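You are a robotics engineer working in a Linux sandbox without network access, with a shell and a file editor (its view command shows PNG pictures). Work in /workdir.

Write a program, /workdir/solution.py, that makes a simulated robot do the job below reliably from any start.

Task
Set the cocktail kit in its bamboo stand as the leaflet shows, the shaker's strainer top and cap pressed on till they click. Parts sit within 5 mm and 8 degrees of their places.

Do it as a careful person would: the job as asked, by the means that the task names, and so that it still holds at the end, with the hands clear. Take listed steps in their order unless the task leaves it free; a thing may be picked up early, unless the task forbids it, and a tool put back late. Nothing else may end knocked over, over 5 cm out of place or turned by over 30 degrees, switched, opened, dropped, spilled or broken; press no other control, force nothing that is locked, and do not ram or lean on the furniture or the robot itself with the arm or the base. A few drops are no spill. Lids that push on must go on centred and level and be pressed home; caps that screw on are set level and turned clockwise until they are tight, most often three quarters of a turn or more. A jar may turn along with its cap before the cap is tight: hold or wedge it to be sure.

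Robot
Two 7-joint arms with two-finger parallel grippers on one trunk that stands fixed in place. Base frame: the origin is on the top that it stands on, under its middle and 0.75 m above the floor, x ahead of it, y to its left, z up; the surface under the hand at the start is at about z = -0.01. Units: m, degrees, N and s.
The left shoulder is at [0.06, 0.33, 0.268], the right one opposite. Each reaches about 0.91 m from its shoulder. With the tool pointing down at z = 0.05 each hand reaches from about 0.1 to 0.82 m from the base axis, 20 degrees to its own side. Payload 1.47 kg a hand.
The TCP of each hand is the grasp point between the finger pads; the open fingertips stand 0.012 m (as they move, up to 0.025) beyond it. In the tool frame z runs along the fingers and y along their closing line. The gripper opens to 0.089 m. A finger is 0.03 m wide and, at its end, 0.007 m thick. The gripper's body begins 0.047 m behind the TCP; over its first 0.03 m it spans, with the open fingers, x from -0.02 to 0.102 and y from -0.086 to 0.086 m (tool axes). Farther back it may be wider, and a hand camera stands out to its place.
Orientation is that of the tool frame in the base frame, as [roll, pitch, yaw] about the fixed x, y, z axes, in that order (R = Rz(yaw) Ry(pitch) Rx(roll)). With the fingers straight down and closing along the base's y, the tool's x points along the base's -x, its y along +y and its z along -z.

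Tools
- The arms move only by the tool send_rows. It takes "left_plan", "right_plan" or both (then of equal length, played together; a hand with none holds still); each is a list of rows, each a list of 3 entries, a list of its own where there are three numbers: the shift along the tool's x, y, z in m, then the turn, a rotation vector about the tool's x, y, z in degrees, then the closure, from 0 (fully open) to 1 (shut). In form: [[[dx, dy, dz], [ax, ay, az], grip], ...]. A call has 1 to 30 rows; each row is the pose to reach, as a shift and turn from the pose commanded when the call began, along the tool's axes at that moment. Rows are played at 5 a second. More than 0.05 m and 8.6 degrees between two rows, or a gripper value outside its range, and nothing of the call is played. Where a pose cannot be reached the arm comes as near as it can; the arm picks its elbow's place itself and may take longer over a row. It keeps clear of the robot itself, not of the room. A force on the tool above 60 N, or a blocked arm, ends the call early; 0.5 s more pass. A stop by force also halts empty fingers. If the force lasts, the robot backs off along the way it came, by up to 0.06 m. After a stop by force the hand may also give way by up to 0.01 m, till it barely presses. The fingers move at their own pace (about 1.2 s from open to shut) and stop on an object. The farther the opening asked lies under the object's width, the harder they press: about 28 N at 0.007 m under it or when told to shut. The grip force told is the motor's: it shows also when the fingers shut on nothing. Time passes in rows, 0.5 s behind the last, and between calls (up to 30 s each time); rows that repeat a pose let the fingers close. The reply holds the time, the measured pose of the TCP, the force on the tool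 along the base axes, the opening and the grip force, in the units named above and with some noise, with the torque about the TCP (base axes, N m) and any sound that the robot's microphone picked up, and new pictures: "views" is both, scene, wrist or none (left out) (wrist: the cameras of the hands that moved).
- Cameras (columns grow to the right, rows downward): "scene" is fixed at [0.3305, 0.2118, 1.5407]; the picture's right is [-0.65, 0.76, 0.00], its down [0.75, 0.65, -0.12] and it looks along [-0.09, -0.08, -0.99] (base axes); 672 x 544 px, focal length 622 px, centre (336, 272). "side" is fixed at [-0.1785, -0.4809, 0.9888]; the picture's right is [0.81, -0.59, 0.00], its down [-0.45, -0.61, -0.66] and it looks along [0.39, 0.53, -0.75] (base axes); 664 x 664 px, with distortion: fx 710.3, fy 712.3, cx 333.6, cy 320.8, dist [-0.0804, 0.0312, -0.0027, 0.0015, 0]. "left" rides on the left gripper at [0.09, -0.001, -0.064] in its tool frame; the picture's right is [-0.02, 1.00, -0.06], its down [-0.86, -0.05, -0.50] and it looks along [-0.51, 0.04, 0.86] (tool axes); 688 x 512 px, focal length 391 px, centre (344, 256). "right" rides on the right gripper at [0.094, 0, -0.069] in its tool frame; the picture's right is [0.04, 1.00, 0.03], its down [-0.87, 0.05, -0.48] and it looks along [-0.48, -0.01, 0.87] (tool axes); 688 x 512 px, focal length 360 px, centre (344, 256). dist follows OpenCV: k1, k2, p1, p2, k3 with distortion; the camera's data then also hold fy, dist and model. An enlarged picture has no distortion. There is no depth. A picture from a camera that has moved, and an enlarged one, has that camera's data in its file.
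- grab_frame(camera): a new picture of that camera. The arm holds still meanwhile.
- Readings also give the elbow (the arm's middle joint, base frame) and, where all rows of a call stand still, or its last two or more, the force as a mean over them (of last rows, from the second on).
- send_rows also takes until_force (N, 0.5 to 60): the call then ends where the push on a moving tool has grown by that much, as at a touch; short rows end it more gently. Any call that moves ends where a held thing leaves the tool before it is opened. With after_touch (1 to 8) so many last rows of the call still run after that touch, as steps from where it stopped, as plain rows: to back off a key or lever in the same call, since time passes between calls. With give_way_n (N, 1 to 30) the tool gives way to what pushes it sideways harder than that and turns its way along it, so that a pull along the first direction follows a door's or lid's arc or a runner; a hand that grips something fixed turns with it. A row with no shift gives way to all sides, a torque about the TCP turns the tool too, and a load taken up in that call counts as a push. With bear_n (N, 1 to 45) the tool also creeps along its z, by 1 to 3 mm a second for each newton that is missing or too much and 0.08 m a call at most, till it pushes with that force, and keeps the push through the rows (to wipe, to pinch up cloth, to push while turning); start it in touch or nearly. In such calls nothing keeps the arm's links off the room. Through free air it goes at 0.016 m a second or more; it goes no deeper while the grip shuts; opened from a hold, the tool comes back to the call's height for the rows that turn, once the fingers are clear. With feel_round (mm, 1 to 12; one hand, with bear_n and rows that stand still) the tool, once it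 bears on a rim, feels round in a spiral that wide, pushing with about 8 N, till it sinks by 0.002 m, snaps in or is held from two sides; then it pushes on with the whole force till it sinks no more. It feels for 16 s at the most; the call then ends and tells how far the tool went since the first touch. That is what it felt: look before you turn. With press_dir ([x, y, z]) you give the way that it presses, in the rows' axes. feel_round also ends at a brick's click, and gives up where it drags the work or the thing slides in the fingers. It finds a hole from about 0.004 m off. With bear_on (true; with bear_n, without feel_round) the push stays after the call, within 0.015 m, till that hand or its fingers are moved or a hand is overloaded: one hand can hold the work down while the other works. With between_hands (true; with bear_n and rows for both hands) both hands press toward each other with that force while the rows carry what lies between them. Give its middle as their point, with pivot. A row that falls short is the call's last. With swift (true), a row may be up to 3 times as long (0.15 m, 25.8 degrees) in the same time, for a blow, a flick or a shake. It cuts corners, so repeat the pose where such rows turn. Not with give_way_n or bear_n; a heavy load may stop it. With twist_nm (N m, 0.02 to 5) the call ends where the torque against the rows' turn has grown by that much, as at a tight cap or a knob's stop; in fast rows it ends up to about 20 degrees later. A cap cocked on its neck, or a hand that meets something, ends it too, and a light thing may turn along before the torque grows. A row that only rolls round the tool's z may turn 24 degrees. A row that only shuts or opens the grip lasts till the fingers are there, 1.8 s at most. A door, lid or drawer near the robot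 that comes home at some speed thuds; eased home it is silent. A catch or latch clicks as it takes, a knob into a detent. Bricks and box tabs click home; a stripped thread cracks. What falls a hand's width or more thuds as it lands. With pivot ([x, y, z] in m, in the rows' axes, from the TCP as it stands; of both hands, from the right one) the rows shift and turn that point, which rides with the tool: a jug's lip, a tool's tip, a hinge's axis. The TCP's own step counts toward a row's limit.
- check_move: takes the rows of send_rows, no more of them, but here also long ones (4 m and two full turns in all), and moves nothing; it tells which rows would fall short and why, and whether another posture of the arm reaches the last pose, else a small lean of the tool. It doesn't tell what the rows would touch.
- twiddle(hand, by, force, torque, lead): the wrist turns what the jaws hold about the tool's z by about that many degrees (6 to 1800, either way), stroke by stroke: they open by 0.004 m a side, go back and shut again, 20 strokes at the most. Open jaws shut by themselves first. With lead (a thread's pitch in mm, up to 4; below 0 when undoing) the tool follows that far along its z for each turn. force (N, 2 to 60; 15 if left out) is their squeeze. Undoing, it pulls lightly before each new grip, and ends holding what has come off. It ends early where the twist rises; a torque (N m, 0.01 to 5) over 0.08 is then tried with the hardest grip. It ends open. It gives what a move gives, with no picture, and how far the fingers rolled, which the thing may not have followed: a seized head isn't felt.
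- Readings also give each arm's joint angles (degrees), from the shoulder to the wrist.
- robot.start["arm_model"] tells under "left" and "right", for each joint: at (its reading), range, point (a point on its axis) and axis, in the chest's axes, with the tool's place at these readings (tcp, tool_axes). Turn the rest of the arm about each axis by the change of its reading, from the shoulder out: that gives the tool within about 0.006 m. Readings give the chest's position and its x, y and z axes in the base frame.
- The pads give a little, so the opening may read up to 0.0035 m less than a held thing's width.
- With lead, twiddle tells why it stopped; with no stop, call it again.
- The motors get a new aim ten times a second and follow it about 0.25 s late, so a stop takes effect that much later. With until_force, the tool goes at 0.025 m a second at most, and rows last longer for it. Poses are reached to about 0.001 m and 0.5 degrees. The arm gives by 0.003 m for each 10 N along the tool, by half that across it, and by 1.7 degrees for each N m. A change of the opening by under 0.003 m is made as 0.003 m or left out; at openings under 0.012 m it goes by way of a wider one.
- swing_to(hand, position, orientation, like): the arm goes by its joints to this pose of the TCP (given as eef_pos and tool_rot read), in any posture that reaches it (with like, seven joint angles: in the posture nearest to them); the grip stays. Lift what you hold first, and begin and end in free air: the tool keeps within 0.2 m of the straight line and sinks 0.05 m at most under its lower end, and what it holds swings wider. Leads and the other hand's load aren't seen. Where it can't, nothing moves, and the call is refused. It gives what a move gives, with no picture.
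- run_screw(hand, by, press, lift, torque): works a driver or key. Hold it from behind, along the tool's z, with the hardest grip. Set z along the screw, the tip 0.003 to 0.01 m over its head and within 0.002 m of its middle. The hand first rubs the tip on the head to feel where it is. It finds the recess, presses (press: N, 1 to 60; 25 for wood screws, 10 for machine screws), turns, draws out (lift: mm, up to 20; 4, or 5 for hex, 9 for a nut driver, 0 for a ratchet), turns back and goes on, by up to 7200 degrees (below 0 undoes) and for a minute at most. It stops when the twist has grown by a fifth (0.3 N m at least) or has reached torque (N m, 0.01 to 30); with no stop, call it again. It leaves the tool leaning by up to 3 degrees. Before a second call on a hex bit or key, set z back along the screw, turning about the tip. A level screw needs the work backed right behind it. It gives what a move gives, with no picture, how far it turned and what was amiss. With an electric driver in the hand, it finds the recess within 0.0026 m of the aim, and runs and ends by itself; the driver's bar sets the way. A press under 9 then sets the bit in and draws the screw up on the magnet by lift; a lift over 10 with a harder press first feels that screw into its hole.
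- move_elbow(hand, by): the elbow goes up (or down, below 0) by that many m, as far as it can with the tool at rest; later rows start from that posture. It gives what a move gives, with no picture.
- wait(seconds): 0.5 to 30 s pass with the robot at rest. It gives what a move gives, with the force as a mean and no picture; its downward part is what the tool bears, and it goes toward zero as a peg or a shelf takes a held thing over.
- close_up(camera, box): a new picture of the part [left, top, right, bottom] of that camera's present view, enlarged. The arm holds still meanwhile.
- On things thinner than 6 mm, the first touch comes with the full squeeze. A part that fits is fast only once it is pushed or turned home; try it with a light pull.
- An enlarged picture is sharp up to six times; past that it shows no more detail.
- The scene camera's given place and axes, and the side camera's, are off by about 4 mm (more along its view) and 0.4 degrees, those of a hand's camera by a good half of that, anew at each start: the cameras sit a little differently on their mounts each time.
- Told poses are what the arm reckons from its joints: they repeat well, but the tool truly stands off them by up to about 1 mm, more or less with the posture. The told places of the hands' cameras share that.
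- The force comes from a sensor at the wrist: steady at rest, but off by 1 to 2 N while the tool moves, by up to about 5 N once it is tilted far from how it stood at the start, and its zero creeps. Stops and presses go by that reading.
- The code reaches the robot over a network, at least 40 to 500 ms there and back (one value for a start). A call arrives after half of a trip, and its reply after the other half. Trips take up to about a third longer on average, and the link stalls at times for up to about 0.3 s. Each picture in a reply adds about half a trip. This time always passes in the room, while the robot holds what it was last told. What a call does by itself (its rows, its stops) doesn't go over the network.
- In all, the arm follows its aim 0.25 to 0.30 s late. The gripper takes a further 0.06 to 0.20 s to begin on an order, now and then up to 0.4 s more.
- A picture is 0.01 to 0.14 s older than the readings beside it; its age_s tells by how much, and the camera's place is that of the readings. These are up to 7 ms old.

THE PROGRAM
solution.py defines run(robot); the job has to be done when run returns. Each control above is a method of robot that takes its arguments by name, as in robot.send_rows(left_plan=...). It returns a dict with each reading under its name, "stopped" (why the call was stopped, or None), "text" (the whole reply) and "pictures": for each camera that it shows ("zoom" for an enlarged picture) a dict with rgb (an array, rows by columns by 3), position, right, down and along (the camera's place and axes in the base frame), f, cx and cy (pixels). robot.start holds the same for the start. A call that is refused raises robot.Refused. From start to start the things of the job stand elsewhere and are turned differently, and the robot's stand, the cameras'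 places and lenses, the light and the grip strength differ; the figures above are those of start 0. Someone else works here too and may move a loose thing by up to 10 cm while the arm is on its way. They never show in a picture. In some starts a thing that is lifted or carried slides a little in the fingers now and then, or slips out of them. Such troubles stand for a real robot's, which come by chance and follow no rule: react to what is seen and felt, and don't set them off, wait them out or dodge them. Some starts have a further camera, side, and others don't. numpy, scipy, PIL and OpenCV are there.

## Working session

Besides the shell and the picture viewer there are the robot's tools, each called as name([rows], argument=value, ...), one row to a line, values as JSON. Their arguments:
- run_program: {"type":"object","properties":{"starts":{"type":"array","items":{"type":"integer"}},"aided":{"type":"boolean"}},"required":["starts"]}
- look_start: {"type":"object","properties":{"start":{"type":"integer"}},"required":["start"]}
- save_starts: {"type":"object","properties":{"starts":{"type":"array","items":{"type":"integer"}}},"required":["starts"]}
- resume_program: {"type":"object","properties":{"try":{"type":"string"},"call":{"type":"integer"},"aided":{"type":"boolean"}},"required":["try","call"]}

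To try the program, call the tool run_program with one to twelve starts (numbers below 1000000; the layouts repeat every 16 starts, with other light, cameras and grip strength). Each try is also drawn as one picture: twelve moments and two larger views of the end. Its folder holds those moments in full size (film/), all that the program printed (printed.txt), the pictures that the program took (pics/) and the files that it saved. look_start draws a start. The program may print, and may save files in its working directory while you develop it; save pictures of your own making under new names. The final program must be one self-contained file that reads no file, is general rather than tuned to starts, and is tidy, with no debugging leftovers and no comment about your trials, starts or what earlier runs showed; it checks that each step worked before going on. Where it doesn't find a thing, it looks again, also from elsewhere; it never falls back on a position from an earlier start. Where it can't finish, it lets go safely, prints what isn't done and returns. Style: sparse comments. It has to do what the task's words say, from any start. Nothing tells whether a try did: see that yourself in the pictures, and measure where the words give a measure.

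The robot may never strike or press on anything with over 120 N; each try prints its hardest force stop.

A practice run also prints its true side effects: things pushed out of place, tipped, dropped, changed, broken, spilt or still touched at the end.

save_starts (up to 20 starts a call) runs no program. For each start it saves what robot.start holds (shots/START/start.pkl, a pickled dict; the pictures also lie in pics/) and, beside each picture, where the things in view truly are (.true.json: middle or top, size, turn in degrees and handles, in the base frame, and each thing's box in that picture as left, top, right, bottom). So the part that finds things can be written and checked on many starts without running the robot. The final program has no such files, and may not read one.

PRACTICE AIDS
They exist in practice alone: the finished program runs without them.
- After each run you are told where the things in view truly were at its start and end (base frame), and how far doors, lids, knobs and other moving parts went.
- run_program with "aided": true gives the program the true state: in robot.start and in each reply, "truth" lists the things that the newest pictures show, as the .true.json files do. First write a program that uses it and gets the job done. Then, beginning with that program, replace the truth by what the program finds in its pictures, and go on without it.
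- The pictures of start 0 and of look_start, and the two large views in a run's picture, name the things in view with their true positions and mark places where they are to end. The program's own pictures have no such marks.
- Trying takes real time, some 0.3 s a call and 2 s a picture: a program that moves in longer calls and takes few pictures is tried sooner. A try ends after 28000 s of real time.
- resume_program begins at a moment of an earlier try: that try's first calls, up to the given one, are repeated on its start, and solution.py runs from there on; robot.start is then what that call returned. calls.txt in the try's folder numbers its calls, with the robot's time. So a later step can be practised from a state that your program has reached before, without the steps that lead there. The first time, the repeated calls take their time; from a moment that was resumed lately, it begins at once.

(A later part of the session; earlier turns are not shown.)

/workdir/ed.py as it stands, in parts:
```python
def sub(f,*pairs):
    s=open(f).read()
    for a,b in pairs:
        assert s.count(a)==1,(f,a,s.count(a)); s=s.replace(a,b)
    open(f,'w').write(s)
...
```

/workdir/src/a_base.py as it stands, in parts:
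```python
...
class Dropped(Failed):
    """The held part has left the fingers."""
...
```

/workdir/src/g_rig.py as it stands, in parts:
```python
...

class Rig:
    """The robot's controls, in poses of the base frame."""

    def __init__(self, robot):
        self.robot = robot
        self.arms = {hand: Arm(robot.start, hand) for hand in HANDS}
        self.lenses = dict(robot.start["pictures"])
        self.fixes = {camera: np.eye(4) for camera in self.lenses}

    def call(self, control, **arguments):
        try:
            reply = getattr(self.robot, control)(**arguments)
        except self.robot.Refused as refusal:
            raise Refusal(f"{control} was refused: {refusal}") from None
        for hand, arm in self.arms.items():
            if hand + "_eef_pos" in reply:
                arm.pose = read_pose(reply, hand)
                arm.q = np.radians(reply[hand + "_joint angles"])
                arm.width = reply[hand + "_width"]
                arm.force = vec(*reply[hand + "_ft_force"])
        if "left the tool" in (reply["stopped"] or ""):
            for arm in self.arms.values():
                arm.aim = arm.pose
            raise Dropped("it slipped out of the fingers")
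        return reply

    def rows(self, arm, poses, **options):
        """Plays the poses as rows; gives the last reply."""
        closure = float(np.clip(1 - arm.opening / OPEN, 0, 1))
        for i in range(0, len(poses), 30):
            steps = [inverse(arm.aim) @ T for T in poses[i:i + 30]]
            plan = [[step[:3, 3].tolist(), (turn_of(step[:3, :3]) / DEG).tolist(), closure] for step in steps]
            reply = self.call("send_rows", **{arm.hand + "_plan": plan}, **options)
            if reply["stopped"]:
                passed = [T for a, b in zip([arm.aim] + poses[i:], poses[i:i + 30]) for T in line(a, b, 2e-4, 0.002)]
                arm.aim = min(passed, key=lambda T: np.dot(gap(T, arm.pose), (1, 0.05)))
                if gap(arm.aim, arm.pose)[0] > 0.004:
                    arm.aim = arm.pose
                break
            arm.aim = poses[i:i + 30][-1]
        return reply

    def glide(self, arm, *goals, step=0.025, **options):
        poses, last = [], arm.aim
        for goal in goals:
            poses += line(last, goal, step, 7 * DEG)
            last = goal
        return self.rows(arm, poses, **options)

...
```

```bash
cd /workdir && cat src/h_plan.py src/j_work.py; cat dev.py rec.py ed.py build.py
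```

```text
# ------------------------------------------------------- grasps and places

class Grip:
    """Where the pads may close on a part: heights along it, its width there and a price.

    sides are the directions that the hand may come from; reach is how far short of the point the pads lie.
    """

    def __init__(self, heights, width, cost=0.0, sides=None, offset=0.0, reach=0.0):
        self.points = [vec(0, offset, height) * MM for height in heights]
        self.width, self.cost, self.sides, self.reach = width * MM, cost, sides, reach * MM


class Part:
    """Where a part goes and how it may be gripped, in mm at scale 1.

    mouth is the middle of the opening that takes it, on its base; depth is how far it sinks from there;
    turns is the number of turns about its axis that look alike.
    """

    def __init__(self, shape, base, mouth, depth, turns, grips):
        self.shape, self.base, self.name = shape, base, shape.name
        self.mouth, self.depth, self.turns, self.grips = vec(*mouth) * MM, depth * MM, turns, grips

    def above(self, base, height):
        """The part's pose at this height over the mouth."""
        return base.pose @ pose(self.mouth * base.scale + EZ * height)

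    def seated(self, base):
        return Thing(self.shape, self.above(base, -self.depth * base.scale), base.scale)


ROUND = 16
BY_EDGES, BY_FACES = (-EY, EY), (EX, -EX)
PARTS = (
    Part(TIN, STAND, (-95, 0, 48), 30, ROUND, [Grip([105], 59.2), Grip([70], 57, 1.5)]),
    Part(TOP, TIN, (0, 0, 105), 8.4, ROUND, [Grip([46], 32.6), Grip([8], 63, 1.5)]),
    Part(CAP, TOP, (0, 0, 52), 16, ROUND, [Grip([18], 38.5)]),
    Part(JIGGER, STAND, (-22, -25.5, 48), 14, ROUND, [Grip([88], 41.8)]),
    Part(MUDDLER, STAND, (-22, 30, 48), 38, ROUND, [Grip([105, 95, 85, 140], 19)]),
    Part(SPOON, STAND, (30, 30, 48), 38, 1, [Grip([126, 118, 110, 102, 94, 145], 5.2)]),
    Part(STRAINER, STAND, (95, 30, 48), 38, 1,
         [Grip([74, 69, 64, 59], 15, 0, BY_EDGES), Grip([124], 12.5, 0, BY_FACES, -5, 26)]),
    Part(OPENER, STAND, (72, -28, 48), 38, 2,
         [Grip([100, 90, 80, 70, 148], 38, 0, BY_EDGES), Grip([150], 2.5, 0, BY_FACES)]),
)
SPARE = 0.018
PARKS = np.radians([(a, b, 0, c, 0, c - b, -60) for a, b, c in
                    ((-50, -35, 80), (0, -40, 75), (65, -30, 85), (-150, -15, 95))])
ENTRY_GAPS = vec(0.015, 0.012, 0.03, 0.02)


class Grasp:
    """A tool pose in a part's own frame."""

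    def __init__(self, grip, k, scale, side, slant, flip, corner=0.0, edge=0.0):
        self.point, self.width = grip.points[k] * scale, grip.width * scale
        z = -math.cos(slant) * EZ - math.sin(slant) * side
        x = flip * (math.cos(slant) * side - math.sin(slant) * EZ)
        on_pad = vec(0.015 * corner * edge, 0, fingertip(self.width) - 0.018 * (1 - edge) + grip.reach * scale)
        self.pose = frame(self.point, z, x) @ pose(-on_pad)
        self.cost = grip.cost + 0.06 * k + 3 * edge ** 4
        self.opening = min(self.width + SPARE, OPEN)
        self.widths = [self.width + 0.006, self.opening]

    def load(self, thing):
        """Balls round the thing, in the tool's frame."""
        balls = []
        for P, half, radius in thing.at(inverse(self.pose)).solids():
            girth = math.hypot(*half[:2]) + radius
            end = EZ * max(half[2] - 0.4 * girth, 0)
            balls.append(place_balls(P, beads(-end, end, 1.1 * girth, 1 if girth > 0.01 else 3)))
        return np.vstack(balls)


class Way:
    """Postures that take an arm to a pose and away, with a posture for the other arm to wait in."""

    def __init__(self, cost, arm, grasp, T, postures, park):
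        self.cost, self.arm, self.grasp, self.pose, self.postures, self.park = cost, arm, grasp, T, postures, park


def spins(T, count):
    return np.array([T @ upright((0, 0, 0), 2 * math.pi * k / count) for k in range(count)])


def hand_clear(arm, poses, room, widths, need=0.0015):
    return room.clearance(place_balls(poses, arm.hand_balls(widths))) > need


def grasps_at_rest(arm, part, thing, room):
    """Each way to grip the thing where it lies, with the tool poses at which the hand has room."""
    up = thing.pose[2, :3]
    standing = abs(up[2]) > 0.9
    stances = spins(thing.pose, part.turns if standing else 1)
    found = []
    for grip, slant, flip in itertools.product(part.grips, np.arange(0, 181, 15) * DEG, (1, -1)):
        if standing:
            sides = grip.sides or [heading(a) for a in np.arange(0, 2 * math.pi / part.turns, 45 * DEG)]
        else:
            sides = [side for side in grip.sides or [heading(azimuth(up))] if side @ up > 0.3]
        for side, k in itertools.product(sides, range(len(grip.points))):
            x, _, z = up @ Grasp(grip, k, thing.scale, side, slant, flip).pose[:3, :3]
            if z > 0.05 or flip < 0 and math.sin(slant) < 0.1:
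                continue
            corner = 0.0 if standing else np.clip(-1.7 * x, -1, 1)
            options = [Grasp(grip, k, thing.scale, side, slant, flip, corner, edge) for edge in np.arange(0, 0.8, 0.06)]
            poses = np.array([stances @ grasp.pose for grasp in options])
            clear = hand_clear(arm, poses, room, options[0].widths)
            if clear.any():
                i = clear.any(1).argmax()
                options[i].cost += 1.5 * slant if standing else abs(slant - 45 * DEG) + 0.8 * (flip < 0)
                found.append((options[i], poses[i, clear[i]]))
    return sorted(found, key=lambda each: each[0].cost)


def grasps_in_air(arm, part, scale):
    """The ways to take a part over from the other hand."""
    room = Room(-1, Thing(part.shape, np.eye(4), scale).solids())
    found = []
    for grip, slant, flip in itertools.product(part.grips, np.arange(0, 61, 15) * DEG, (1, -1)):
        k = int(np.argmax([point[2] for point in grip.points]))
        for side in grip.sides or [heading(a) for a in np.arange(8) * 45 * DEG]:
            grasp = Grasp(grip, k, scale, side, slant, flip)
            grasp.cost += slant
            if (flip > 0 or slant) and hand_clear(arm, grasp.pose, room, grasp.widths, 0.001):
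                found.append(grasp)
    return sorted(found, key=lambda grasp: grasp.cost)


def backed(T, distance, rise=0.0):
    return shifted(T, EZ * rise - T[:3, 2] * distance)


def pick_track(T):
    return [backed(T, 0.05, 0.06), backed(T, 0.04), T, backed(T, 0, 0.05), backed(T, 0, 0.1)]


def place_track(T, depth):
    return [backed(T, 0, depth + 0.08), backed(T, 0, depth + 0.04), backed(T, 0, depth), backed(T, 0, depth / 2),
            T, backed(T, 0.03), backed(T, 0.055), backed(T, 0.06, 0.04)]


class Planner:
    """Finds arms, grasps and postures for a part."""

    def __init__(self, arms):
        self.arms = arms

    def park_for(self, arm, postures, load=NO_BALLS):
        """A posture in which the other arm is clear of these postures."""
        mate, bulk = self.arms[other(arm.hand)], arm.bulk(postures, load)
        parks = sorted(PARKS, key=lambda park: joint_distance(park, mate.q) > 0.3)
        return next((park for park in parks if ball_gap(mate.balls(park)[len(mate.column):], bulk) > 0.03), None)

    def best_way(self, arm, grasp, poses, tracks, room, load):
        tracks = np.array(tracks)
        free = np.flatnonzero(hand_clear(arm, tracks, room, grasp.widths).all(1))
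        if not len(free):
            return None
        ways = follow(arm, tracks[free], room, self.arms[other(arm.hand)].column, grasp.widths, load,
                      tries=max(5, 30 // len(free)), entry=ENTRY_GAPS)
        tight = 0.6 * ~hand_clear(arm, tracks[free], room, grasp.widths, 0.009 if len(load) else 0).all(1)
        for cost, i, postures in sorted(ways, key=lambda way: way[0] + tight[way[1]])[:12]:
            park = self.park_for(arm, postures, load)
            if park is not None:
                return Way(cost + tight[i], arm, grasp, poses[free[i]], postures, park)
        return None

    def pick(self, arm, grasp, poses, room):
        return self.best_way(arm, grasp, poses, [pick_track(T) for T in poses], room, NO_BALLS)

    def place(self, arm, grasp, part, goal, room):
        poses = spins(goal.pose, part.turns) @ grasp.pose
        tracks = [place_track(T, part.depth * goal.scale) for T in poses]
        return self.best_way(arm, grasp, poses, tracks, room, grasp.load(goal))

    def handover(self, giver, given, taken, thing, room):
        """Ways for both arms to one pose of the thing in mid-air, or None."""
        taker = self.arms[other(giver.hand)]
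        hands = [place_balls(np.array([backed(grasp.pose, d) for d in (0, 0.02, 0.04)]), arm.hand_balls(grasp.widths))
                 for arm, grasp in ((giver, given), (taker, taken))]
        if ball_gap(hands[0].reshape(-1, 4), hands[1].reshape(-1, 4)) < 0.012:
            return None
        spots = RANDOM.uniform((0.25, -0.12, 0.22), (0.55, 0.12, 0.48), (1500, 3))
        meets = np.array([pose(spot - R @ taken.point, R)
                          for spot, R in zip(spots, Rotation.random(len(spots), RANDOM).as_matrix())])
        ease = sum((meets @ grasp.pose)[:, :3, 2] @ unit(vec(0.3, 0, -0.15) - arm.base)
                   for arm, grasp in ((giver, given), (taker, taken)))
        meets = meets[np.argsort(-ease)[:80]]
        gives = follow(giver, [[backed(T, d) for d in (0, 0.04, 0.08, 0.12)] for T in meets @ given.pose],
                       room, taker.column, given.widths, given.load(thing), tries=3)
        takes = follow(taker, [[backed(T, d) for d in (0.12, 0.08, 0.04, 0)] for T in meets @ taken.pose],
                       room, giver.column, taken.widths, NO_BALLS, tries=3)
        pairs = sorted(((a[0] + b[0], a[1], a[2], b[2]) for a in gives for b in takes if a[1] == b[1]),
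                       key=lambda pair: pair[0])
        for cost, i, giving, taking in pairs[:20]:
            park = self.park_for(giver, giving, given.load(thing))
            apart = min(ball_gap(giver.shape(giving)[0], taker.balls(taking[-1])).min(),
                        ball_gap(taker.shape(taking)[0], giver.balls(giving[0])).min())
            if park is not None and apart > 0.04:
                return (Way(cost / 2, giver, given, meets[i] @ given.pose, giving, park),
                        Way(cost / 2, taker, taken, meets[i] @ taken.pose, taking, None))
        return None

    def takeovers(self, arm, part, goal, room):
        """Ways for this arm to place the part after taking it over, the best first."""
        ways = []
        for grasp in grasps_in_air(arm, part, goal.scale):
            if len(ways) < 14:
                ways += filter(None, [self.place(arm, grasp, part, goal, room)])
        return sorted(ways, key=lambda way: way.cost + way.grasp.cost)

    def transfer(self, part, thing, goal, room_with, room_without):
        """The best way to pick the thing up, and the other hand's grasp if it has to take it over."""
        picks, direct = [], []
        for grasp, poses in grasps_at_rest(self.arms["right"], part, thing, room_with):
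            if direct and grasp.cost + 1.3 > min(direct)[0]:
                break
            for arm in self.arms.values():
                pick = self.pick(arm, grasp, poses, room_with)
                place = pick and self.place(arm, grasp, part, goal, room_without)
                picks += filter(None, [pick])
                if place:
                    direct.append((grasp.cost + pick.cost + place.cost, len(picks) - 1))
        best, index = min(direct, default=(math.inf, None))
        note("direct", best)  #DEV
        if best > HANDOVER_COST + 2:
            picks_by_cost = sorted(picks, key=lambda way: way.cost + way.grasp.cost)
            pairs = [(pick.cost + pick.grasp.cost + place.cost + place.grasp.cost, pick, place)
                     for hand, arm in self.arms.items() for place in self.takeovers(arm, part, goal, room_without)
                     for pick in picks_by_cost if pick.arm is not arm]
            for cost, pick, place in sorted(pairs, key=lambda pair: pair[0]):
                if cost + HANDOVER_COST < best and self.handover(pick.arm, pick.grasp, place.grasp, thing, room_without):
                    note("handover", cost)  #DEV
                    return pick, place.grasp
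        if index is None:
            raise Failed(f"found no way to take the {part.name} to its place")
        return picks[index], None


HANDOVER_COST = 1.8


# ---------------------------------------------------- moving and looking

LOOK_GAPS = vec(0.04, 0.04, 0.04, 0.035)


def in_sight(eye, points, room, balls):
    """The share of the points that neither the room nor the balls hide."""
    way = points[:, None] + (eye - points)[:, None] * np.geomspace(0.015, 0.95, 40)[:, None]
    return ((room.solid_distance(way, 0.01).min(1) > 0) & ~screened(eye, points, balls)).mean()


def looking_at(arm, point, direction, distance, roll):
    """The tool pose that shows the point from this direction, above the fingers in the picture."""
    camera = frame(point + direction * distance, -direction, np.cross(EZ, direction))
    return camera @ pose(rotation=turn(EZ * roll) @ turn(EX * -8 * DEG)) @ inverse(arm.mount)


class Bench:
    """The robot among the things that it knows of."""

    def __init__(self, robot):
        self.rig = Rig(robot)
        self.arms = self.rig.arms
        self.planner = Planner(self.arms)
        self.things = {}
        self.unknown = []
        self.floor = 0.0

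    def mate(self, arm):
        return self.arms[other(arm.hand)]

    def room(self, *without, extra=()):
        things = [thing for shape, thing in self.things.items() if shape not in without] + list(extra)
        return Room(self.floor, [solid for thing in things for solid in thing.solids()] + self.unknown)

    def travel(self, arm, goal):
        """Swings the arm to a posture round everything in the way."""
        for attempt in range(8):
            path = find_path(arm, goal, self.room(), self.mate(arm).bulk())
            if path is None:
                break
            stops = [q for a, b in zip([arm.q] + path, path) for q in short_swings(arm, a, b)]
            if attempt % 2:
                stops.insert(0, arm.q + RANDOM.uniform(0.3, 0.7) * (stops[0] - arm.q))
            try:
                if all(self.rig.swing(arm, q) for q in stops):
                    return
            except Refusal as refusal:
                note(refusal)  #DEV
                continue
        raise Blocked(f"the {arm.hand} arm found no way")

    def park(self, arm, postures=PARKS):
        for posture in postures:
            try:
                return self.travel(arm, posture)
            except Blocked:
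                continue
        raise Blocked(f"the {arm.hand} arm could not get out of the way")

    def enter(self, way):
        """Takes an arm to the beginning of its way, with the other arm out of it."""
        arm, mate = way.arm, self.mate(way.arm)
        try:
            self.travel(mate, way.park)
            self.travel(arm, way.postures[0])
        except Blocked:
            self.park(arm)
            self.travel(mate, way.park)
            self.travel(arm, way.postures[0])

    def watch(self, arm, points, prefer, avoid=NO_BALLS, distances=(0.24, 0.34), tilts=(35, 50, 65), without=()):
        """Takes a hand's camera to where it sees the points; prefer prices the direction that it looks from."""
        room, middle = self.room(), points.mean(0)
        others = np.vstack([self.mate(arm).bulk(), avoid])
        screens, sight_room = np.vstack([MAST, avoid if len(avoid) else others]), self.room(*without)
        spots = []
        for bearing, tilt, distance in itertools.product(np.arange(16) * 22.5 * DEG, np.radians(tilts), distances):
            direction = math.cos(tilt) * EZ + math.sin(tilt) * heading(bearing)
            share = in_sight(middle + direction * distance, points, sight_room, screens)
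            if share > 0.5:
                spots.append((prefer(direction) + 8 * (1 - share) + 4 * distance, direction, distance))
        spots.sort(key=lambda spot: spot[0])
        best = []
        for i in range(0, len(spots), 16):
            if best and spots[i][0] + 0.8 > best[0][0]:
                break
            options = [(cost, looking_at(arm, middle, direction, distance, roll))
                       for cost, direction, distance in spots[i:i + 16] for roll in np.arange(6) * 60 * DEG]
            ways = follow(arm, [[T] for _, T in options], room, others, tries=3, entry=LOOK_GAPS)
            best = sorted(best + [(cost + options[k][0], q[0]) for cost, k, q in ways], key=lambda way: way[0])
        for _, q in best[:12:4]:
            try:
                self.travel(arm, q)
                self.rig.call("wait", seconds=0.5)
                return True
            except Blocked:
                continue
        return False

    def anchor(self, views, near, extra=()):
        """Corrects each view's camera so that the stand is seen where it is; gives those that show it."""
        stand, room = self.things[STAND], self.room(STAND, extra=extra)
        kept = []
        for view in filter(None, views):
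            fit = Fit(stand, [view], freedom(np.eye(3) * 1.2 * MM, np.eye(3) * 0.25 * DEG), near, room=room)
            note("  anchor", view.camera, fit.score, fit.share, fit.steps)  #DEV
            if fit.score > 0.4:
                view.pose = stand.pose @ inverse(fit.thing.pose) @ view.pose
                kept.append(view)
        return kept
import sys,glob,pickle,json,time
sys.path.insert(0,'/workdir')
import numpy as np, cv2
from mont import mont
np.set_printoptions(precision=4,suppress=True,linewidth=200)
for _f in sorted(glob.glob('/workdir/src/*.py')): exec(compile(open(_f).read(),_f,'exec'))
def mkview(d):
    v=View.__new__(View); v.__dict__.update(d); return v
def load(run):
    truth,log=pickle.load(open(f'/workdir/runs/{run}/log.pkl','rb'))
    return truth,[(t,mkview(d)) for t,d in log]
def bgr(v): return v.rgb[:,:,::-1].copy()
def label(im,t): cv2.putText(im,str(t),(5,22),0,0.7,(0,255,255),2); return im
def rect(v,O,U,V,ur,vr,s,ppm=5,grid=10,gain=1.0):
    u=np.arange(ur[0],ur[1],1/ppm); w=np.arange(vr[1],vr[0],-1/ppm)
    P=np.array(O)+(u[None,:,None]*np.array(U)+w[:,None,None]*np.array(V))*1e-3*s
    px=v.project(P).astype(np.float32)
    im=cv2.remap(bgr(v),px[...,0],px[...,1],cv2.INTER_CUBIC)
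    im=np.clip(im*float(gain),0,255).astype(np.uint8)
    if grid:
        for a in range(-500,500,grid):
            for b in range(-500,500,grid):
                if ur[0]<=a<=ur[1] and vr[0]<=b<=vr[1]: cv2.drawMarker(im,(int((a-ur[0])*ppm),int((vr[1]-b)*ppm)),(0,255,0),cv2.MARKER_CROSS,5 if a and b else 11)
            cv2.putText(im,str(a),(int((a-ur[0])*ppm)-10,10),0,0.35,(0,255,255)); cv2.putText(im,str(a),(0,int((vr[1]-a)*ppm)+3),0,0.35,(0,255,255))
    return im
def stack(rows,out):
    R=[]
    for r in rows:
        h=max(i.shape[0] for i in r); R.append(np.hstack([np.pad(i,((0,h-i.shape[0]),(0,0),(0,0))) for i in r]))
    w=max(i.shape[1] for i in R); cv2.imwrite(out,np.vstack([np.pad(i,((0,0),(0,w-i.shape[1]),(0,0))) for i in R]))
NAMES={'bamboo stand':STAND,'shaker tin':TIN,'strainer top':TOP,'shaker cap':CAP,'copper jigger':JIGGER,'muddler':MUDDLER,'bar spoon':SPOON,'cocktail strainer':STRAINER,'flat bottle opener':OPENER}
for _n,_k in (('tool rest','REST'),('leaflet','LEAFLET')):
    if _k in globals(): NAMES[_n]=globals()[_k]
def true_thing(truth,n):
    t=truth[n]; s=truth['bamboo stand']['size'][0]/0.28 if n!='leaflet' else t['size'][0]/0.42; sh=NAMES[n]
    R=turn(EZ*t['yaw']*DEG)
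    if t['tilt']>45: R=R@turn(EZ*math.pi)@turn(EX*-math.pi/2)@turn(EX*0) ; R=turn(EZ*math.pi)@R
    return Thing(sh,pose(np.array(t['centre'])-R@sh.middle*s,R),s)
def draw(v,things,im=None,col=(0,255,0)):
    im=bgr(v) if im is None else im
    for th in things:
        P,_=th.edges(v.eye); sh=v.shows(P)
        for p,k in zip(v.project(P),sh):
            if abs(p).max()<5000: cv2.circle(im,(int(round(p[0]*8)),int(round(p[1]*8))),7,col if k else (0,0,255),-1,cv2.LINE_AA,3)
    return im
def crop(v,th,im,size=330,m=0.008):
    p=v.project(th.corners(m)); lo=np.clip(p.min(0),0,v.size-2).astype(int); hi=np.clip(p.max(0),lo+2,v.size).astype(int)
    c=im[lo[1]:hi[1],lo[0]:hi[0]]; k=size/max(c.shape[:2])
    return cv2.resize(c,(max(1,int(c.shape[1]*k)),max(1,int(c.shape[0]*k))),interpolation=cv2.INTER_AREA if k<1 else cv2.INTER_CUBIC)
def note(*a): print(*a)
def loadcal(run):
    truth,L=load(run); SP,s,F,P=pickle.load(open(f'runs/{run}/cal.pkl','rb'))
    for t,v in L: v.pose=v.told@F.get(v.camera,np.eye(4))
    return truth,L,Thing(STAND,SP,s),{n:Thing(NAMES[n],p,s) for n,p in P.items()}
import pickle,glob,cv2,numpy as np
def calls(run):
    out=[]; f=open(f'/workdir/runs/{run}/rec.pkl','rb')
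    while True:
        try: out.append(pickle.load(f))
        except Exception: break
    files=sorted(glob.glob(f'/workdir/runs/{run}/pics/*.png'),key=lambda p:int(p.split('/')[-1].split('_')[0]))
    later=iter([p for p in files if '/000_' not in p])
    for n,k,r in out:
        if isinstance(r,dict):
            for c,p in r['pictures'].items(): p['file']=f'/workdir/runs/{run}/pics/000_{c}.png' if n=='start' else next(later,None)
    return out
def fill(r):
    r=dict(r); r['pictures']={c:dict(p,rgb=cv2.imread(p['file'])[:,:,::-1].copy()) for c,p in r['pictures'].items()}
    return r
class End(BaseException): pass
class Replay:
    class Refused(Exception): pass
    def __init__(s,run,upto=10**9):
        s.c=calls(run); s.i=0; s.start=fill(s.c[0][2]); s.upto=min(upto,len(s.c)-1)
    def __getattr__(s,n):
        def f(**k):
            s.i+=1
            if s.i>s.upto: raise End('end')
            m,_,r=s.c[s.i]
            if m!=n and not {m,n}<={'close_up','grab_frame'}: raise End(f'diverged at {s.i}: {n} vs {m}')
            if isinstance(r,str): raise s.Refused(r)
            return fill(r)
        return f
def sub(f,*pairs):
    s=open(f).read()
    for a,b in pairs:
        assert s.count(a)==1,(f,a,s.count(a)); s=s.replace(a,b)
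    open(f,'w').write(s)
def between(f,a,b,new):
    s=open(f).read(); i=s.index(a); j=s.index(b,i) if b else len(s); open(f,'w').write(s[:i]+new+s[j:])
#!/usr/bin/env python3
"""build.py [dev|final] [extra files...]: concatenates src into solution.py"""
import sys,glob,re
mode=sys.argv[1] if len(sys.argv)>1 else 'dev'
text=''.join(open(f).read() for f in sorted(glob.glob('/workdir/src/*.py')))
if mode=='final':
    text=''.join(l for l in text.splitlines(True) if '#DEV' not in l)
else:
    text+='\n\n'+open('/workdir/exp/devhooks.py').read()
    for f in sys.argv[2:]: text+='\n\n'+open(f).read()
open('/workdir/solution.py','w').write(text)
compile(text,'solution.py','exec'); print(len(text.splitlines()),'lines')
```

```bash
cd /workdir
cat > /tmp/p.py <<'E'
from ed import *
sub('src/g_rig.py',('''        if "left the tool" in (reply["stopped"] or ""):
            for arm in self.arms.values():
                arm.aim = arm.pose
            raise Dropped("it slipped out of the fingers")
''','''        if lost_touch(reply):
            for arm in self.arms.values():
                if arm.hand + "_plan" in arguments or arguments.get("hand") == arm.hand:
                    arm.aim = arm.pose
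                    if len(arm.load):
                        raise Dropped("it slipped out of the fingers")
'''),('''            if reply["stopped"]:
                passed''','''            if lost_touch(reply):
                return self.glide(arm, poses[-1], step=0.01, **options)
            if reply["stopped"]:
                passed'''),('''class Rig:''','''def lost_touch(reply):
    return "left the tool" in (reply["stopped"] or "")


class Rig:'''))
E
./py /tmp/p.py && python3 build.py dev exp/e3.py
```

```text
1684 lines
```

run_program(starts=[5,4,15,13], aided=true)

```text
start 5: the program ran to its end; ended at 574 s after 333 calls; force stops 0; side effects: kit opener is still touched; picture: runs/009_start5/film.png
truly, at the start (base frame, m): bamboo stand middle [0.23, 0.118, 0.018], turned 178.0 degrees; shaker tin middle [0.469, 0.121, 0.047], turned 119.0 degrees; copper jigger middle [0.574, 0.193, 0.039], turned -85.0 degrees; muddler middle [0.282, -0.088, 0.017], turned -102.0 degrees; bar spoon middle [0.283, -0.143, 0.01], turned -102.0 degrees; cocktail strainer middle [0.257, -0.218, 0.014], turned -87.0 degrees; flat bottle opener middle [0.246, -0.307, 0.009], turned -119.0 degrees; strainer top middle [0.221, 0.324, 0.02], turned -126.0 degrees; shaker cap middle [0.317, 0.285, 0.005], turned -27.0 degrees; tool rest middle [0.271, -0.196, 0.005], turned -102.0 degrees
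truly, at the end (base frame, m): bamboo stand middle [0.23, 0.118, 0.018], turned 178.0 degrees; shaker tin middle [0.329, 0.115, 0.066], turned 110.0 degrees; copper jigger middle [0.253, 0.145, 0.074], turned -115.0 degrees; muddler middle [0.252, 0.086, 0.097], turned 27.0 degrees; bar spoon middle [0.198, 0.092, 0.113], turned 178.0 degrees; cocktail strainer middle [0.131, 0.207, 0.027], turned 173.0 degrees; flat bottle opener middle [0.159, 0.167, 0.128], turned 176.0 degrees; strainer top middle [0.329, 0.115, 0.139], turned -91.0 degrees; shaker cap middle [0.329, 0.115, 0.164], turned -69.0 degrees; tool rest middle [0.271, -0.196, 0.005], turned -102.0 degrees

start 4: the program ran to its end; ended at 445 s after 288 calls; force stops 0; side effects: none; picture: runs/009_start4/film.png
truly, at the start (base frame, m): bamboo stand middle [0.252, 0.083, 0.023], turned -9.0 degrees; shaker tin middle [0.436, 0.3, 0.051], turned -96.0 degrees; copper jigger middle [0.344, 0.296, 0.042], turned -43.0 degrees; muddler middle [0.326, -0.159, 0.022], turned -128.0 degrees; bar spoon middle [0.304, -0.206, 0.015], turned -128.0 degrees; cocktail strainer middle [0.26, -0.261, 0.019], turned -128.0 degrees; flat bottle opener middle [0.208, -0.318, 0.014], turned -142.0 degrees; strainer top middle [0.287, 0.431, 0.025], turned -69.0 degrees; shaker cap middle [0.23, 0.227, 0.011], turned -51.0 degrees; leaflet middle [0.628, 0.29, 0.14], turned -96.0 degrees; tool rest middle [0.272, -0.246, 0.01], turned -128.0 degrees
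truly, at the end (base frame, m): bamboo stand middle [0.252, 0.083, 0.023], turned -9.0 degrees; shaker tin middle [0.16, 0.097, 0.068], turned -166.0 degrees; copper jigger middle [0.227, 0.061, 0.076], turned -54.0 degrees; muddler middle [0.236, 0.115, 0.097], turned 156.0 degrees; bar spoon middle [0.285, 0.104, 0.113], turned -9.0 degrees; cocktail strainer middle [0.348, 0.091, 0.087], turned -9.0 degrees; flat bottle opener middle [0.317, 0.048, 0.092], turned -9.0 degrees; strainer top middle [0.16, 0.097, 0.137], turned -121.0 degrees; shaker cap middle [0.16, 0.097, 0.161], turned -9.0 degrees; leaflet middle [0.628, 0.29, 0.14], turned -96.0 degrees; tool rest middle [0.272, -0.246, 0.01], turned -128.0 degrees

start 15: the program ran to its end; ended at 101 s after 61 calls; force stops 0; side effects: none; picture: runs/009_start15/film.png
truly, at the start (base frame, m): bamboo stand middle [0.233, 0.161, 0.015], turned 3.0 degrees; shaker tin middle [0.274, -0.141, 0.045], turned 32.0 degrees; copper jigger middle [0.437, 0.082, 0.036], turned -163.0 degrees; muddler middle [0.472, -0.075, 0.015], turned -111.0 degrees; bar spoon middle [0.465, -0.131, 0.008], turned -111.0 degrees; cocktail strainer middle [0.437, -0.201, 0.012], turned -111.0 degrees; flat bottle opener middle [0.415, -0.285, 0.006], turned -103.0 degrees; strainer top middle [0.441, 0.389, 0.017], turned 46.0 degrees; shaker cap middle [0.285, 0.322, 0.003], turned -138.0 degrees; leaflet middle [0.626, 0.281, 0.117], turned -96.0 degrees; tool rest middle [0.445, -0.182, 0.002], turned -111.0 degrees
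truly, at the end (base frame, m): bamboo stand middle [0.233, 0.161, 0.015], turned 3.0 degrees; shaker tin middle [0.133, 0.158, 0.064], turned -177.0 degrees; copper jigger middle [0.437, 0.082, 0.036], turned -163.0 degrees; muddler middle [0.472, -0.075, 0.015], turned -111.0 degrees; bar spoon middle [0.465, -0.131, 0.008], turned -111.0 degrees; cocktail strainer middle [0.437, -0.201, 0.012], turned -111.0 degrees; flat bottle opener middle [0.415, -0.285, 0.006], turned -103.0 degrees; strainer top middle [0.405, 0.322, 0.017], turned 46.0 degrees; shaker cap middle [0.285, 0.322, 0.003], turned -138.0 degrees; leaflet middle [0.626, 0.281, 0.117], turned -96.0 degrees
Traceback (most recent call last):
  File "solution.py", line 1679, in run
    try: job.seat(job.take(p))
                  ~~~~~~~~^^^
  File "solution.py", line 1467, in take
    self.grip(arm, grasp)
    ~~~~~~~~~^^^^^^^^^^^^
  File "solution.py", line 1443, in grip
    raise Failed("the fingers did not close on it")
<run_path>.Failed: the fingers did not close on it

start 13: the program ran to its end; ended at 556 s after 318 calls; force stops 0; side effects: none; picture: runs/009_start13/film.png
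truly, at the start (base frame, m): bamboo stand middle [0.245, -0.075, 0.02], turned -40.0 degrees; shaker tin middle [0.252, 0.289, 0.049], turned 69.0 degrees; copper jigger middle [0.375, 0.121, 0.04], turned 12.0 degrees; muddler middle [0.343, -0.284, 0.019], turned -90.0 degrees; bar spoon middle [0.359, -0.343, 0.012], turned -79.0 degrees; cocktail strainer middle [0.345, -0.418, 0.016], turned -74.0 degrees; flat bottle opener middle [0.348, -0.488, 0.011], turned -79.0 degrees; strainer top middle [0.4, 0.201, 0.022], turned 57.0 degrees; shaker cap middle [0.125, 0.21, 0.008], turned -12.0 degrees; leaflet middle [0.621, 0.112, 0.121], turned -88.0 degrees; tool rest middle [0.355, -0.389, 0.007], turned -90.0 degrees
truly, at the end (base frame, m): bamboo stand middle [0.245, -0.075, 0.02], turned -40.0 degrees; shaker tin middle [0.172, -0.014, 0.067], turned 140.0 degrees; copper jigger middle [0.211, -0.082, 0.075], turned -5.0 degrees; muddler middle [0.246, -0.037, 0.097], turned 147.0 degrees; bar spoon middle [0.288, -0.071, 0.113], turned -40.0 degrees; cocktail strainer middle [0.333, -0.118, 0.086], turned -39.0 degrees; flat bottle opener middle [0.282, -0.143, 0.092], turned -40.0 degrees; strainer top middle [0.171, -0.014, 0.139], turned 28.0 degrees; shaker cap middle [0.171, -0.014, 0.163], turned 42.0 degrees; tool rest middle [0.356, -0.389, 0.007], turned -90.0 degrees
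```

```bash
cd /workdir && for n in 4 13; do echo "== $n"; awk '/take shaker cap/{p=1} p' runs/009_start$n/notes.txt | grep -v anchor | cut -c1-190; done
```

```text
== 4
[88 125] take shaker cap right h18 w37.7 a15- pad(0,14) None
[93 134]   before grasp 0.8492 1 [-0.51  0.03 -0.22]
[95 136]   before grasp 0.793 1 [-0.26 -0.27 -0.43]
[97 140]   width 0.0381 0.03773
[105 150]   base [0.68 0.85] [ 0.22  0.3  -0.19 -0.01  1.32]
[105 150]   in hand [0.75 0.71] [-0.79  0.6  -0.07  0.01  0.34]
[105 150]   miss [ 0.38 -0.17 -1.25] 0.6982
[108 152]   base [0.67 0.86] [-0.11  0.03 -0.29 -0.13 -0.08]
[108 152]   in hand [0.74 0.7 ] [ 0.17 -0.08  0.19 -0.03  0.17]
[108 152]   miss [ 0.57  0.02 -0.14] 0.3817
[108 152]   offset [-1.28 -0.25  0.  ]
[109 154]   first [-1.28 -0.19 -3.94] [ 0.1 -0.3 -0.7]
[110 156]     ! send_rows stopped in row 6 (right hand): the force on the tool changed by as much as was asked; the commanded pose now l 
[110 156]   sunk [ -1.17   0.78 -12.28] [ 0.  -0.4  0.6]
[114 160]   check [0.7  0.82] [ -1.05  -0.24 -12.71] [ 0.71 -0.14 44.91] TRUE [-94.91   0.43 141.53] yaw 0 tilt 0
[118 167]   pressed [0.23 0.44 0.92] [-0.33 -0.94 -4.5 ] [ 0.3 -1.9  9.6] 0.2829
[119 168]   pressed [0.33 1.14 1.02] [-0.56 -1.39 -7.  ] [-0.1 -3.6 15.3] 0.3769
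[120 170]   pressed [0.73 0.64 0.92] [-0.89 -2.53 -9.5 ] [-0.5 -4.  19.3] 0.488
[121 171]   pressed [0.43 0.14 0.72] [ -1.62  -3.18 -12.  ] [ 0.3 -4.2 24.4] 0.7276
[122 173]   pressed [0.43 0.54 0.72] [ -2.05  -3.32 -14.5 ] [-0.1 -7.2 29.1] 0.6475
[123 174]   pressed [0.23 0.74 0.62] [ -2.48  -3.87 -17.  ] [-0.3 -6.8 33.7] 1.01
[124 175]     ! send_rows  heard: snap
[124 175]   pressed [-0.07  0.34 -0.08] [ -2.71  -4.61 -19.5 ] [ 0.2 -8.3 36.7] 0.9272
[125 176]     ! send_rows stopped in row 4 (right hand): the held thing left the tool; the commanded pose is now the measured one 
[128 178]   check [0.74 0.67] [ -0.79  -0.11 -13.76] [ 0.58 -0.36 44.91] TRUE [-94.75  -0.57 140.51] yaw 0 tilt 0
[128 178] direct 1.133
[128 178] take jigger left h86 w41.0 a15+ pad(0,17) None
[134 188]   before grasp 0.8404 1 [ 0.11  0.42 -0.08]
[136 190]   before grasp 0.8193 1 [-0.31 -0.16 -0.37]
[138 195]   width 0.0405 0.04097
[149 213]   in hand [0.84 0.83] [-0.04 -0.07  0.26  0.05  0.2 ]
[149 213]   miss [-0.12 -0.25  0.01] 0.2557
[152 214]   in hand [0.84 0.81] [-0.08  0.26 -0.13  0.16  0.15]
[152 214]   miss [ 0.12 -0.43  0.08] 0.3879
[152 214]   offset [ 0.67 -1.11  0.  ]
[153 217]   first [ 0.27 -1.34 -3.91] [-0.2  0.  -0.1]
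[154 219]     ! send_rows stopped in row 6 (left hand): the force on the tool changed by as much as was asked; the commanded pose now li 
[154 219]   sunk [  0.42  -1.65 -13.38] [-0.3  0.4  1.3]
[158 222]   check [0.74 0.74] [ -0.74  -0.66 -13.16] [  0.09   0.11 -22.43] TRUE [-21.64 -26.11  53.96] yaw -45 tilt 0
[158 222] direct 2.298
[158 222] take muddler left h103 w18.6 a75+ pad(-1,14) None
[167 240]   before grasp 0.7537 1 [ 0.3   0.61 -0.4 ]
[169 242]   before grasp 0.7506 1 [0.07 0.1  0.08]
[171 246]   width 0.0185 0.01862
[180 262]   in hand [0.74 0.82] [ 2.42  0.42 -0.25  0.11  0.33]
[180 262]   miss [ 0.68  0.34 -5.11] 0.3811
[183 263]   in hand [0.8  0.74] [ 0.28 -0.08  0.49  0.02 -0.12]
[183 263]   miss [ 0.54 -0.19  0.07] 0.121
[183 263]   offset [ 0.95 -0.89  0.  ]
[184 266]   first [ 0.51 -0.6  -3.53] [-1.1  0.1 -0.5]
[185 270]     ! send_rows stopped in row 16 (left hand): the force on the tool changed by as much as was asked; the commanded pose now l 
[185 270]   sunk [  0.71  -0.91 -37.89] [-0.9  0.4  1.7]
[189 274]   check [0.71 0.76] [  0.36  -0.6  -37.5 ] [  0.09  -0.1  157.48] TRUE [-21.19  29.63  75.35] yaw 165 tilt 0
[189 274] direct 1.964
[189 274] take bar spoon right h116 w5.1 a45+ pad(-7,9) None
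[195 284]   before grasp 0.5076 0.9664 [-0.62 -0.91 -0.04]
[197 286]   before grasp 0.6099 0.8725 [ 0.76  0.56 -0.74]
[199 290]   width 0.0055 0.005097
[209 307]   in hand [0.65 0.76] [ 0.3   0.11 -0.03  0.09 -0.11]
[209 307]   miss [-0.55 -1.65 -0.81] 0.3756
[212 309]   in hand [0.64 0.74] [-0.04  0.12  0.14 -0.15 -0.24]
[212 309]   miss [ 0.1  -0.08 -0.36] 0.1465
[212 309]   offset [-1.1  0.7  0. ]
[213 311]   first [-0.5   0.31 -4.06] [ 0.2  0.6 -0.6]
[214 315]     ! send_rows stopped in row 17 (right hand): the force on the tool changed by as much as was asked; the commanded pose now  
[214 315]   sunk [ -0.34   1.2  -37.28] [ 0.   0.6 -0.7]
[218 320]   check [0.6  0.75] [ -0.63   0.15 -38.47] [ 0.16 -0.   -4.47] TRUE [29.2  30.4  91.64] yaw 22 tilt 0
[224 332]   pinch 0.0053 [-0.4 -1.3  2.2]
[226 332]   check [0.6  0.65] [  0.57   0.87 -39.13] [ 0.18 -0.39 -4.05] TRUE [30.21 30.56 91.64] yaw 0 tilt 0
[230 335]   check [0.61 0.69] [  1.29   1.69 -39.03] [ 2.91 -0.62 -3.03] TRUE [29.84 26.37 91.64] yaw 0 tilt 3
[230 335] direct 2.752
[230 335] take cocktail strainer right h68 w14.7 a45+ pad(-8,7) None
[237 348]   before grasp 0.8728 0.8779 [-0.44 -0.03 -0.33]
[239 349]   before grasp 0.8292 0.7353 [ 0.19 -0.02 -0.23]
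[241 353]   width 0.0147 0.0147
[249 368]   in hand [0.76 0.79] [ 0.2  -0.26  0.17 -0.16  0.27  0.18]
[249 368]   miss [-0.14  0.05  0.44] 0.6274
[252 369]   in hand [0.78 0.76] [ 0.35 -0.22 -0.41 -0.01 -0.01 -0.04]
[252 369]   miss [-0.15  0.12 -0.01] 0.2379
[252 369]   offset [-1.12  0.66  0.  ]
[253 372]     ! send_rows stopped in row 8 (right hand): the force on the tool changed by as much as was asked; the commanded pose now l 
[253 372]   first [-0.22  1.42  1.05] [-0.1  1.   0.2]
[254 379]     ! send_rows stopped in row 3 (right hand): it sank and bears again, or is held from two sides; the commanded pose is now t the right tool went since the first touch: [0.0002, -
[254 379]   felt [ -0.08   0.03 -36.4 ] [-0.5  1.3  0.3]
[255 380]     ! send_rows stopped in row 3 (right hand): the force on the tool changed by as much as was asked; the commanded pose now l 
[255 380]   sunk [  0.24   0.59 -37.13] [-0.6  1.3  0. ]
[259 383]   check [0.74 0.81] [ -0.12   0.32 -36.58] [2.08 0.04 0.55] TRUE [95.27 23.34 65.16] yaw 0 tilt 2
[259 383] direct 2.655
[259 383] take bottle opener right h145 w37.2 a45+ pad(-5,11) None
[265 396]   before grasp 0.9305 1 [-0.48 -0.18 -0.13]
[267 397]   before grasp 0.9365 0.9079 [ 0.22 -0.19 -0.04]
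[269 402]   width 0.0372 0.03724
[278 416]   in hand [0.79 0.79] [-0.15  0.11  0.31 -0.04 -0.31  0.14]
[278 416]   miss [ 0.17  0.53 -0.17] 0.4112
[281 418]   in hand [0.84 0.81] [ 0.13 -0.    0.13  0.08 -0.04  0.03]
[281 418]   miss [-0.46 -0.12 -0.16] 0.3452
[281 418]   offset [-0.88 -0.96  0.  ]
[282 420]     ! send_rows stopped in row 9 (right hand): the force on the tool changed by as much as was asked; the commanded pose now l 
[282 420]   first [-0.57 -0.51  0.57] [ 0.   1.7 -0.1]
[283 440]     ! send_rows  the right tool went since the first touch: [-0.0009, 0.0029, -0.0005]
[283 440]   felt [ -0.87   4.36 -37.47] [ 0.3 -1.6  7.9]
[284 441]     ! send_rows stopped in row 3 (right hand): the force on the tool changed by as much as was asked; the commanded pose now l 
[284 441]   sunk [ -0.9   4.7 -38.2] [ 1.   2.2 -1.1]
[288 445]   check [0.86 0.86] [ -1.06  -0.77 -37.21] [-2.1  -0.07  0.09] TRUE [ 70.94 -24.84  70.25] yaw 0 tilt 2
== 13
[96 150] take shaker cap right h18 w39.0 a15+ pad(0,14) None
[102 160]   before grasp 0.785 1 [-0.21  0.08  0.44]
[104 161]   before grasp 0.8217 1 [ 0.61 -0.42  0.31]
[106 166]   width 0.0387 0.03903
[114 178]   base [0.77 0.79] [0.12 0.31 0.33 0.41 0.05]
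[114 178]   in hand [0.71 0.71] [-0.25 -0.02 -0.31  0.52  0.02]
[114 178]   miss [-0.26 -0.5  -0.6 ] 0.9378
[117 180]   base [0.76 0.8 ] [ 0.02  0.02 -0.06 -0.08 -0.09]
[117 180]   in hand [0.71 0.71] [ 0.19  0.77  0.04  0.17 -0.08]
[117 180]   miss [-0.29 -0.48 -0.07] 0.3472
[117 180]   offset [-0.34  1.26  0.  ]
[118 184]   first [-0.59  1.04 -3.77] [-0.1 -0.4 -0.5]
[119 186]     ! send_rows stopped in row 7 (right hand): the force on the tool changed by as much as was asked; the commanded pose now l 
[119 186]   sunk [ -0.27   1.34 -13.1 ] [-0.1 -0.4  0.9]
[123 189]   check [0.73 0.79] [ -0.04   0.32 -12.98] [-0.12 -1.28 22.22] TRUE [-94.24  -1.59 143.46] yaw 81 tilt 0
[127 197]   pressed [-0.04  0.3  -1.3 ] [ 0.44  0.1  -4.5 ] [-1.  -1.1  6.6] 0.08468
[128 198]   pressed [ 0.06  0.3  -1.4 ] [ 0.47 -0.21 -7.  ] [-1.7 -1.8 11.7] 0.1648
[129 200]   pressed [ 0.56  1.3  -1.2 ] [ 0.41 -0.51 -9.5 ] [-1.8 -2.5 15.5] 0.2951
[130 201]     ! send_rows  heard: snap
[130 201]   pressed [-0.14  0.2  -2.4 ] [ -0.15  -1.82 -12.  ] [-2.4 -3.  17.7] 0.2951
[131 202]     ! send_rows stopped in row 4 (right hand): the held thing left the tool; the commanded pose is now the measured one 
[134 204]   check [0.73 0.78] [  0.46   0.39 -14.1 ] [-0.36 -1.26 22.23] TRUE [-94.88  -0.83 141.48] yaw 81 tilt 0
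[134 204] direct 0.6417
[134 204] take jigger left h89 w42.4 a0+ pad(0,18) None
[140 214]   before grasp 0.8126 1 [-0.55 -0.53  0.76]
[142 216]   before grasp 0.698 1 [-0.02 -0.12  0.07]
[144 222]   width 0.0417 0.04237
[152 232]   in hand [0.68 0.77] [-0.39  0.02  0.39  0.01 -0.03]
[152 232]   miss [-1.17 -0.42 -0.16] 0.2476
[155 234]   in hand [0.7  0.73] [-0.09  0.17  0.25  0.13 -0.04]
[155 234]   miss [ 0.42 -0.63 -0.03] 0.2947
[155 234]   offset [-1.29  0.14  0.  ]
[156 238]     ! send_rows stopped in row 9 (left hand): the force on the tool changed by as much as was asked; the commanded pose now li 
[156 238]   first [ 0.25 -0.04 -0.43] [0.1 0.3 1. ]
[157 255]     ! send_rows  the left tool went since the first touch: [0.0003, -0.0006, -0.0134]
[157 255]   felt [  0.5   -0.98 -14.23] [-0.3 -0.7  7.9]
[158 257]   sunk [ -1.57   1.8  -30.61] [0.  0.1 0. ]
[162 261]   check [0.43 0.25] [ -1.95  -0.12 -21.69] [ -0.93  -0.68 -45.  ] TRUE [-21.32 -26.93  54.42] yaw 35 tilt 0
[162 261] direct 1.052
[162 261] take muddler right h106 w19.3 a45+ pad(-2,14) None
[168 274]   before grasp 0.7997 0.9621 [ 0.08 -0.33  0.23]
[170 275]   before grasp 0.845 0.8168 [-0.36  0.39  0.34]
[172 280]   width 0.0192 0.01926
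[180 295]   in hand [0.83 0.88] [-0.68 -0.04  0.08  0.19 -0.17]
[180 295]   miss [ 0.26 -0.83  1.26] 0.2824
[183 297]   in hand [0.7  0.83] [ 0.02  0.35  0.12  0.01 -0.09]
[183 297]   miss [-0.11 -0.74  0.07] 0.1949
[183 297]   offset [-1.07  0.74  0.  ]
[184 300]   first [-0.89  0.04 -4.03] [-0.2 -0.5 -1.8]
[185 304]     ! send_rows stopped in row 17 (right hand): the force on the tool changed by as much as was asked; the commanded pose now  
[185 304]   sunk [ -1.01   0.2  -37.61] [-0.2 -1.  -0.1]
[189 308]   check [0.8  0.75] [ -0.46  -0.25 -37.76] [ -0.05  -0.03 179.97] TRUE [-23.41  29.44  76.18] yaw -173 tilt 0
[189 308] direct 4.748
[189 308] take bar spoon right h120 w5.3 a30+ pad(-10,5) None
[197 326]   before grasp 0.6122 0.8054 [-0.38 -0.53 -0.43]
[199 327]   before grasp 0.6108 0.7192 [ 0.04  0.29 -0.03]
[201 332]   width 0.0057 0.005271
[212 349]   in hand [0.69 0.74] [-1.19 -0.06 -0.37 -1.34  0.13]
[212 349]   miss [0.19 7.74 1.42] 2.891
[215 350]   in hand [0.59 0.65] [ 0.38  0.24  0.37 -0.08 -0.15]
[215 350]   miss [ 0.16  0.04 -0.38] 0.2878
[215 350]   offset [ 1.28 -0.24  0.  ]
[216 353]     ! send_rows stopped in row 8 (right hand): the force on the tool changed by as much as was asked; the commanded pose now l 
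[216 353]   first [ 1.98 -0.04  0.65] [-0.5 -0.6 -0.2]
[217 371]     ! send_rows  the right tool went since the first touch: [-0.0024, -0.0004, -0.0033]
[217 371]   felt [-0.82  0.65 -3.  ] [ 0.1 -0.6  5.5]
[218 375]   sunk [ -0.94  -1.22 -53.72] [-0.4 -0.2 -0.8]
[222 379]   check [0.52 0.45] [ -1.09  -0.23 -52.04] [-0.28  0.41  5.14] TRUE [29.29 29.74 92.01] yaw 22 tilt 0
[228 394]   pinch 0.0057 [-1.1 -0.9 -0.5]
[230 394]   check [0.49 0.41] [  1.27   2.04 -48.61] [ 0.69 -0.86  4.35] TRUE [30.05 30.38 92.01] yaw 0 tilt 0
[234 398]   check [0.46 0.56] [  2.65   1.43 -48.32] [ 0.39 -1.24  0.51] TRUE [30.05 30.38 92.01] yaw 0 tilt 0
[234 398] direct inf
[234 398] handover 2.684
[234 398] take cocktail strainer right h75 w15.2 a75+ pad(-5,3) h126 w12.7 a0+ pad(0,-8)
[242 413]   before grasp 0.8551 0.9366 [1.54 1.3  0.06]
[244 415]   before grasp 0.8512 0.7586 [ 0.5  -0.02  0.16]
[246 420]   width 0.0153 0.01521
[253 430]   in hand [0.47 0.57] [ 0.73  1.77  0.33 -0.87  0.3  -1.2 ]
[256 437]   width 0.0108 0.01267
[268 457]   in hand [0.44 0.7 ] [ 0.51 -1.02  0.27 -0.33  0.16 -0.68]
[268 457]   miss [ 0.12 -1.43  1.92] 1.467
[271 459]   in hand [0.48 0.71] [ 0.52 -0.44  1.11  0.76  2.54  0.33]
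[271 459]   miss [ 1.26 -4.33  0.5 ] 1.688
[271 459]   offset [0.76 1.05 0.  ]
[272 462]     ! send_rows stopped in row 7 (left hand): the force on the tool changed by as much as was asked; the commanded pose now li 
[272 462]   first [0.65 1.26 1.26] [-0.3  0.6  0.8]
[273 479]     ! send_rows stopped in row 3 (left hand): it sank and bears again, or is held from two sides; the commanded pose is now th the left tool went since the first touch: [-0.001, -0
[273 479]   felt [  2.18   0.11 -40.12] [-0.7  0.5  1. ]
[274 481]     ! send_rows stopped in row 4 (left hand): the force on the tool changed by as much as was asked; the commanded pose now li 
[274 481]   sunk [  2.86  -0.42 -39.77] [-0.1  0.7  0.7]
[278 484]   check [0.55 0.73] [ -1.07   0.18 -36.89] [1.08 0.07 0.6 ] TRUE [94.04 23.37 65.3 ] yaw 0 tilt 1
[278 484] direct 4.083
[278 484] handover 1.4
[278 484] take bottle opener right h81 w38.5 a60+ pad(-6,8) h152 w2.5 a0+ pad(0,17)
[284 499]   before grasp 0.9111 1 [1.41 0.65 0.08]
[286 501]   before grasp 0.8538 0.7325 [-0.24  0.24  0.08]
[288 506]   width 0.0384 0.03852
[295 516]   in hand [0.71 0.9 ] [-0.09 -0.01  0.42 -0.01  0.11 -0.05]
[298 523]   width 0.0024 0.002534
[309 543]   in hand [0.84 0.76] [ 0.56  1.68  0.46 -1.2  -0.62 -0.13]
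[309 543]   miss [-5.87  0.14 -3.26] 2.412
[312 545]   in hand [0.83 0.78] [ 0.22  0.2  -0.01 -0.05 -0.09  0.03]
[312 545]   miss [-0.31 -0.76 -0.73] 0.1745
[312 545]   offset [-1.19 -0.52  0.  ]
[313 548]   first [-1.29 -0.67 -3.93] [-0.4  0.4 -0.3]
[314 552]     ! send_rows stopped in row 17 (left hand): the force on the tool changed by as much as was asked; the commanded pose now l 
[314 552]   sunk [ -0.18  -0.85 -37.22] [ 0.4 -0.3  0.1]
[318 556]   check [0.86 0.76] [ -0.46  -0.64 -38.09] [-0.1   0.1  -0.03] TRUE [ 71.29 -28.01  71.24] yaw 0 tilt 0
```

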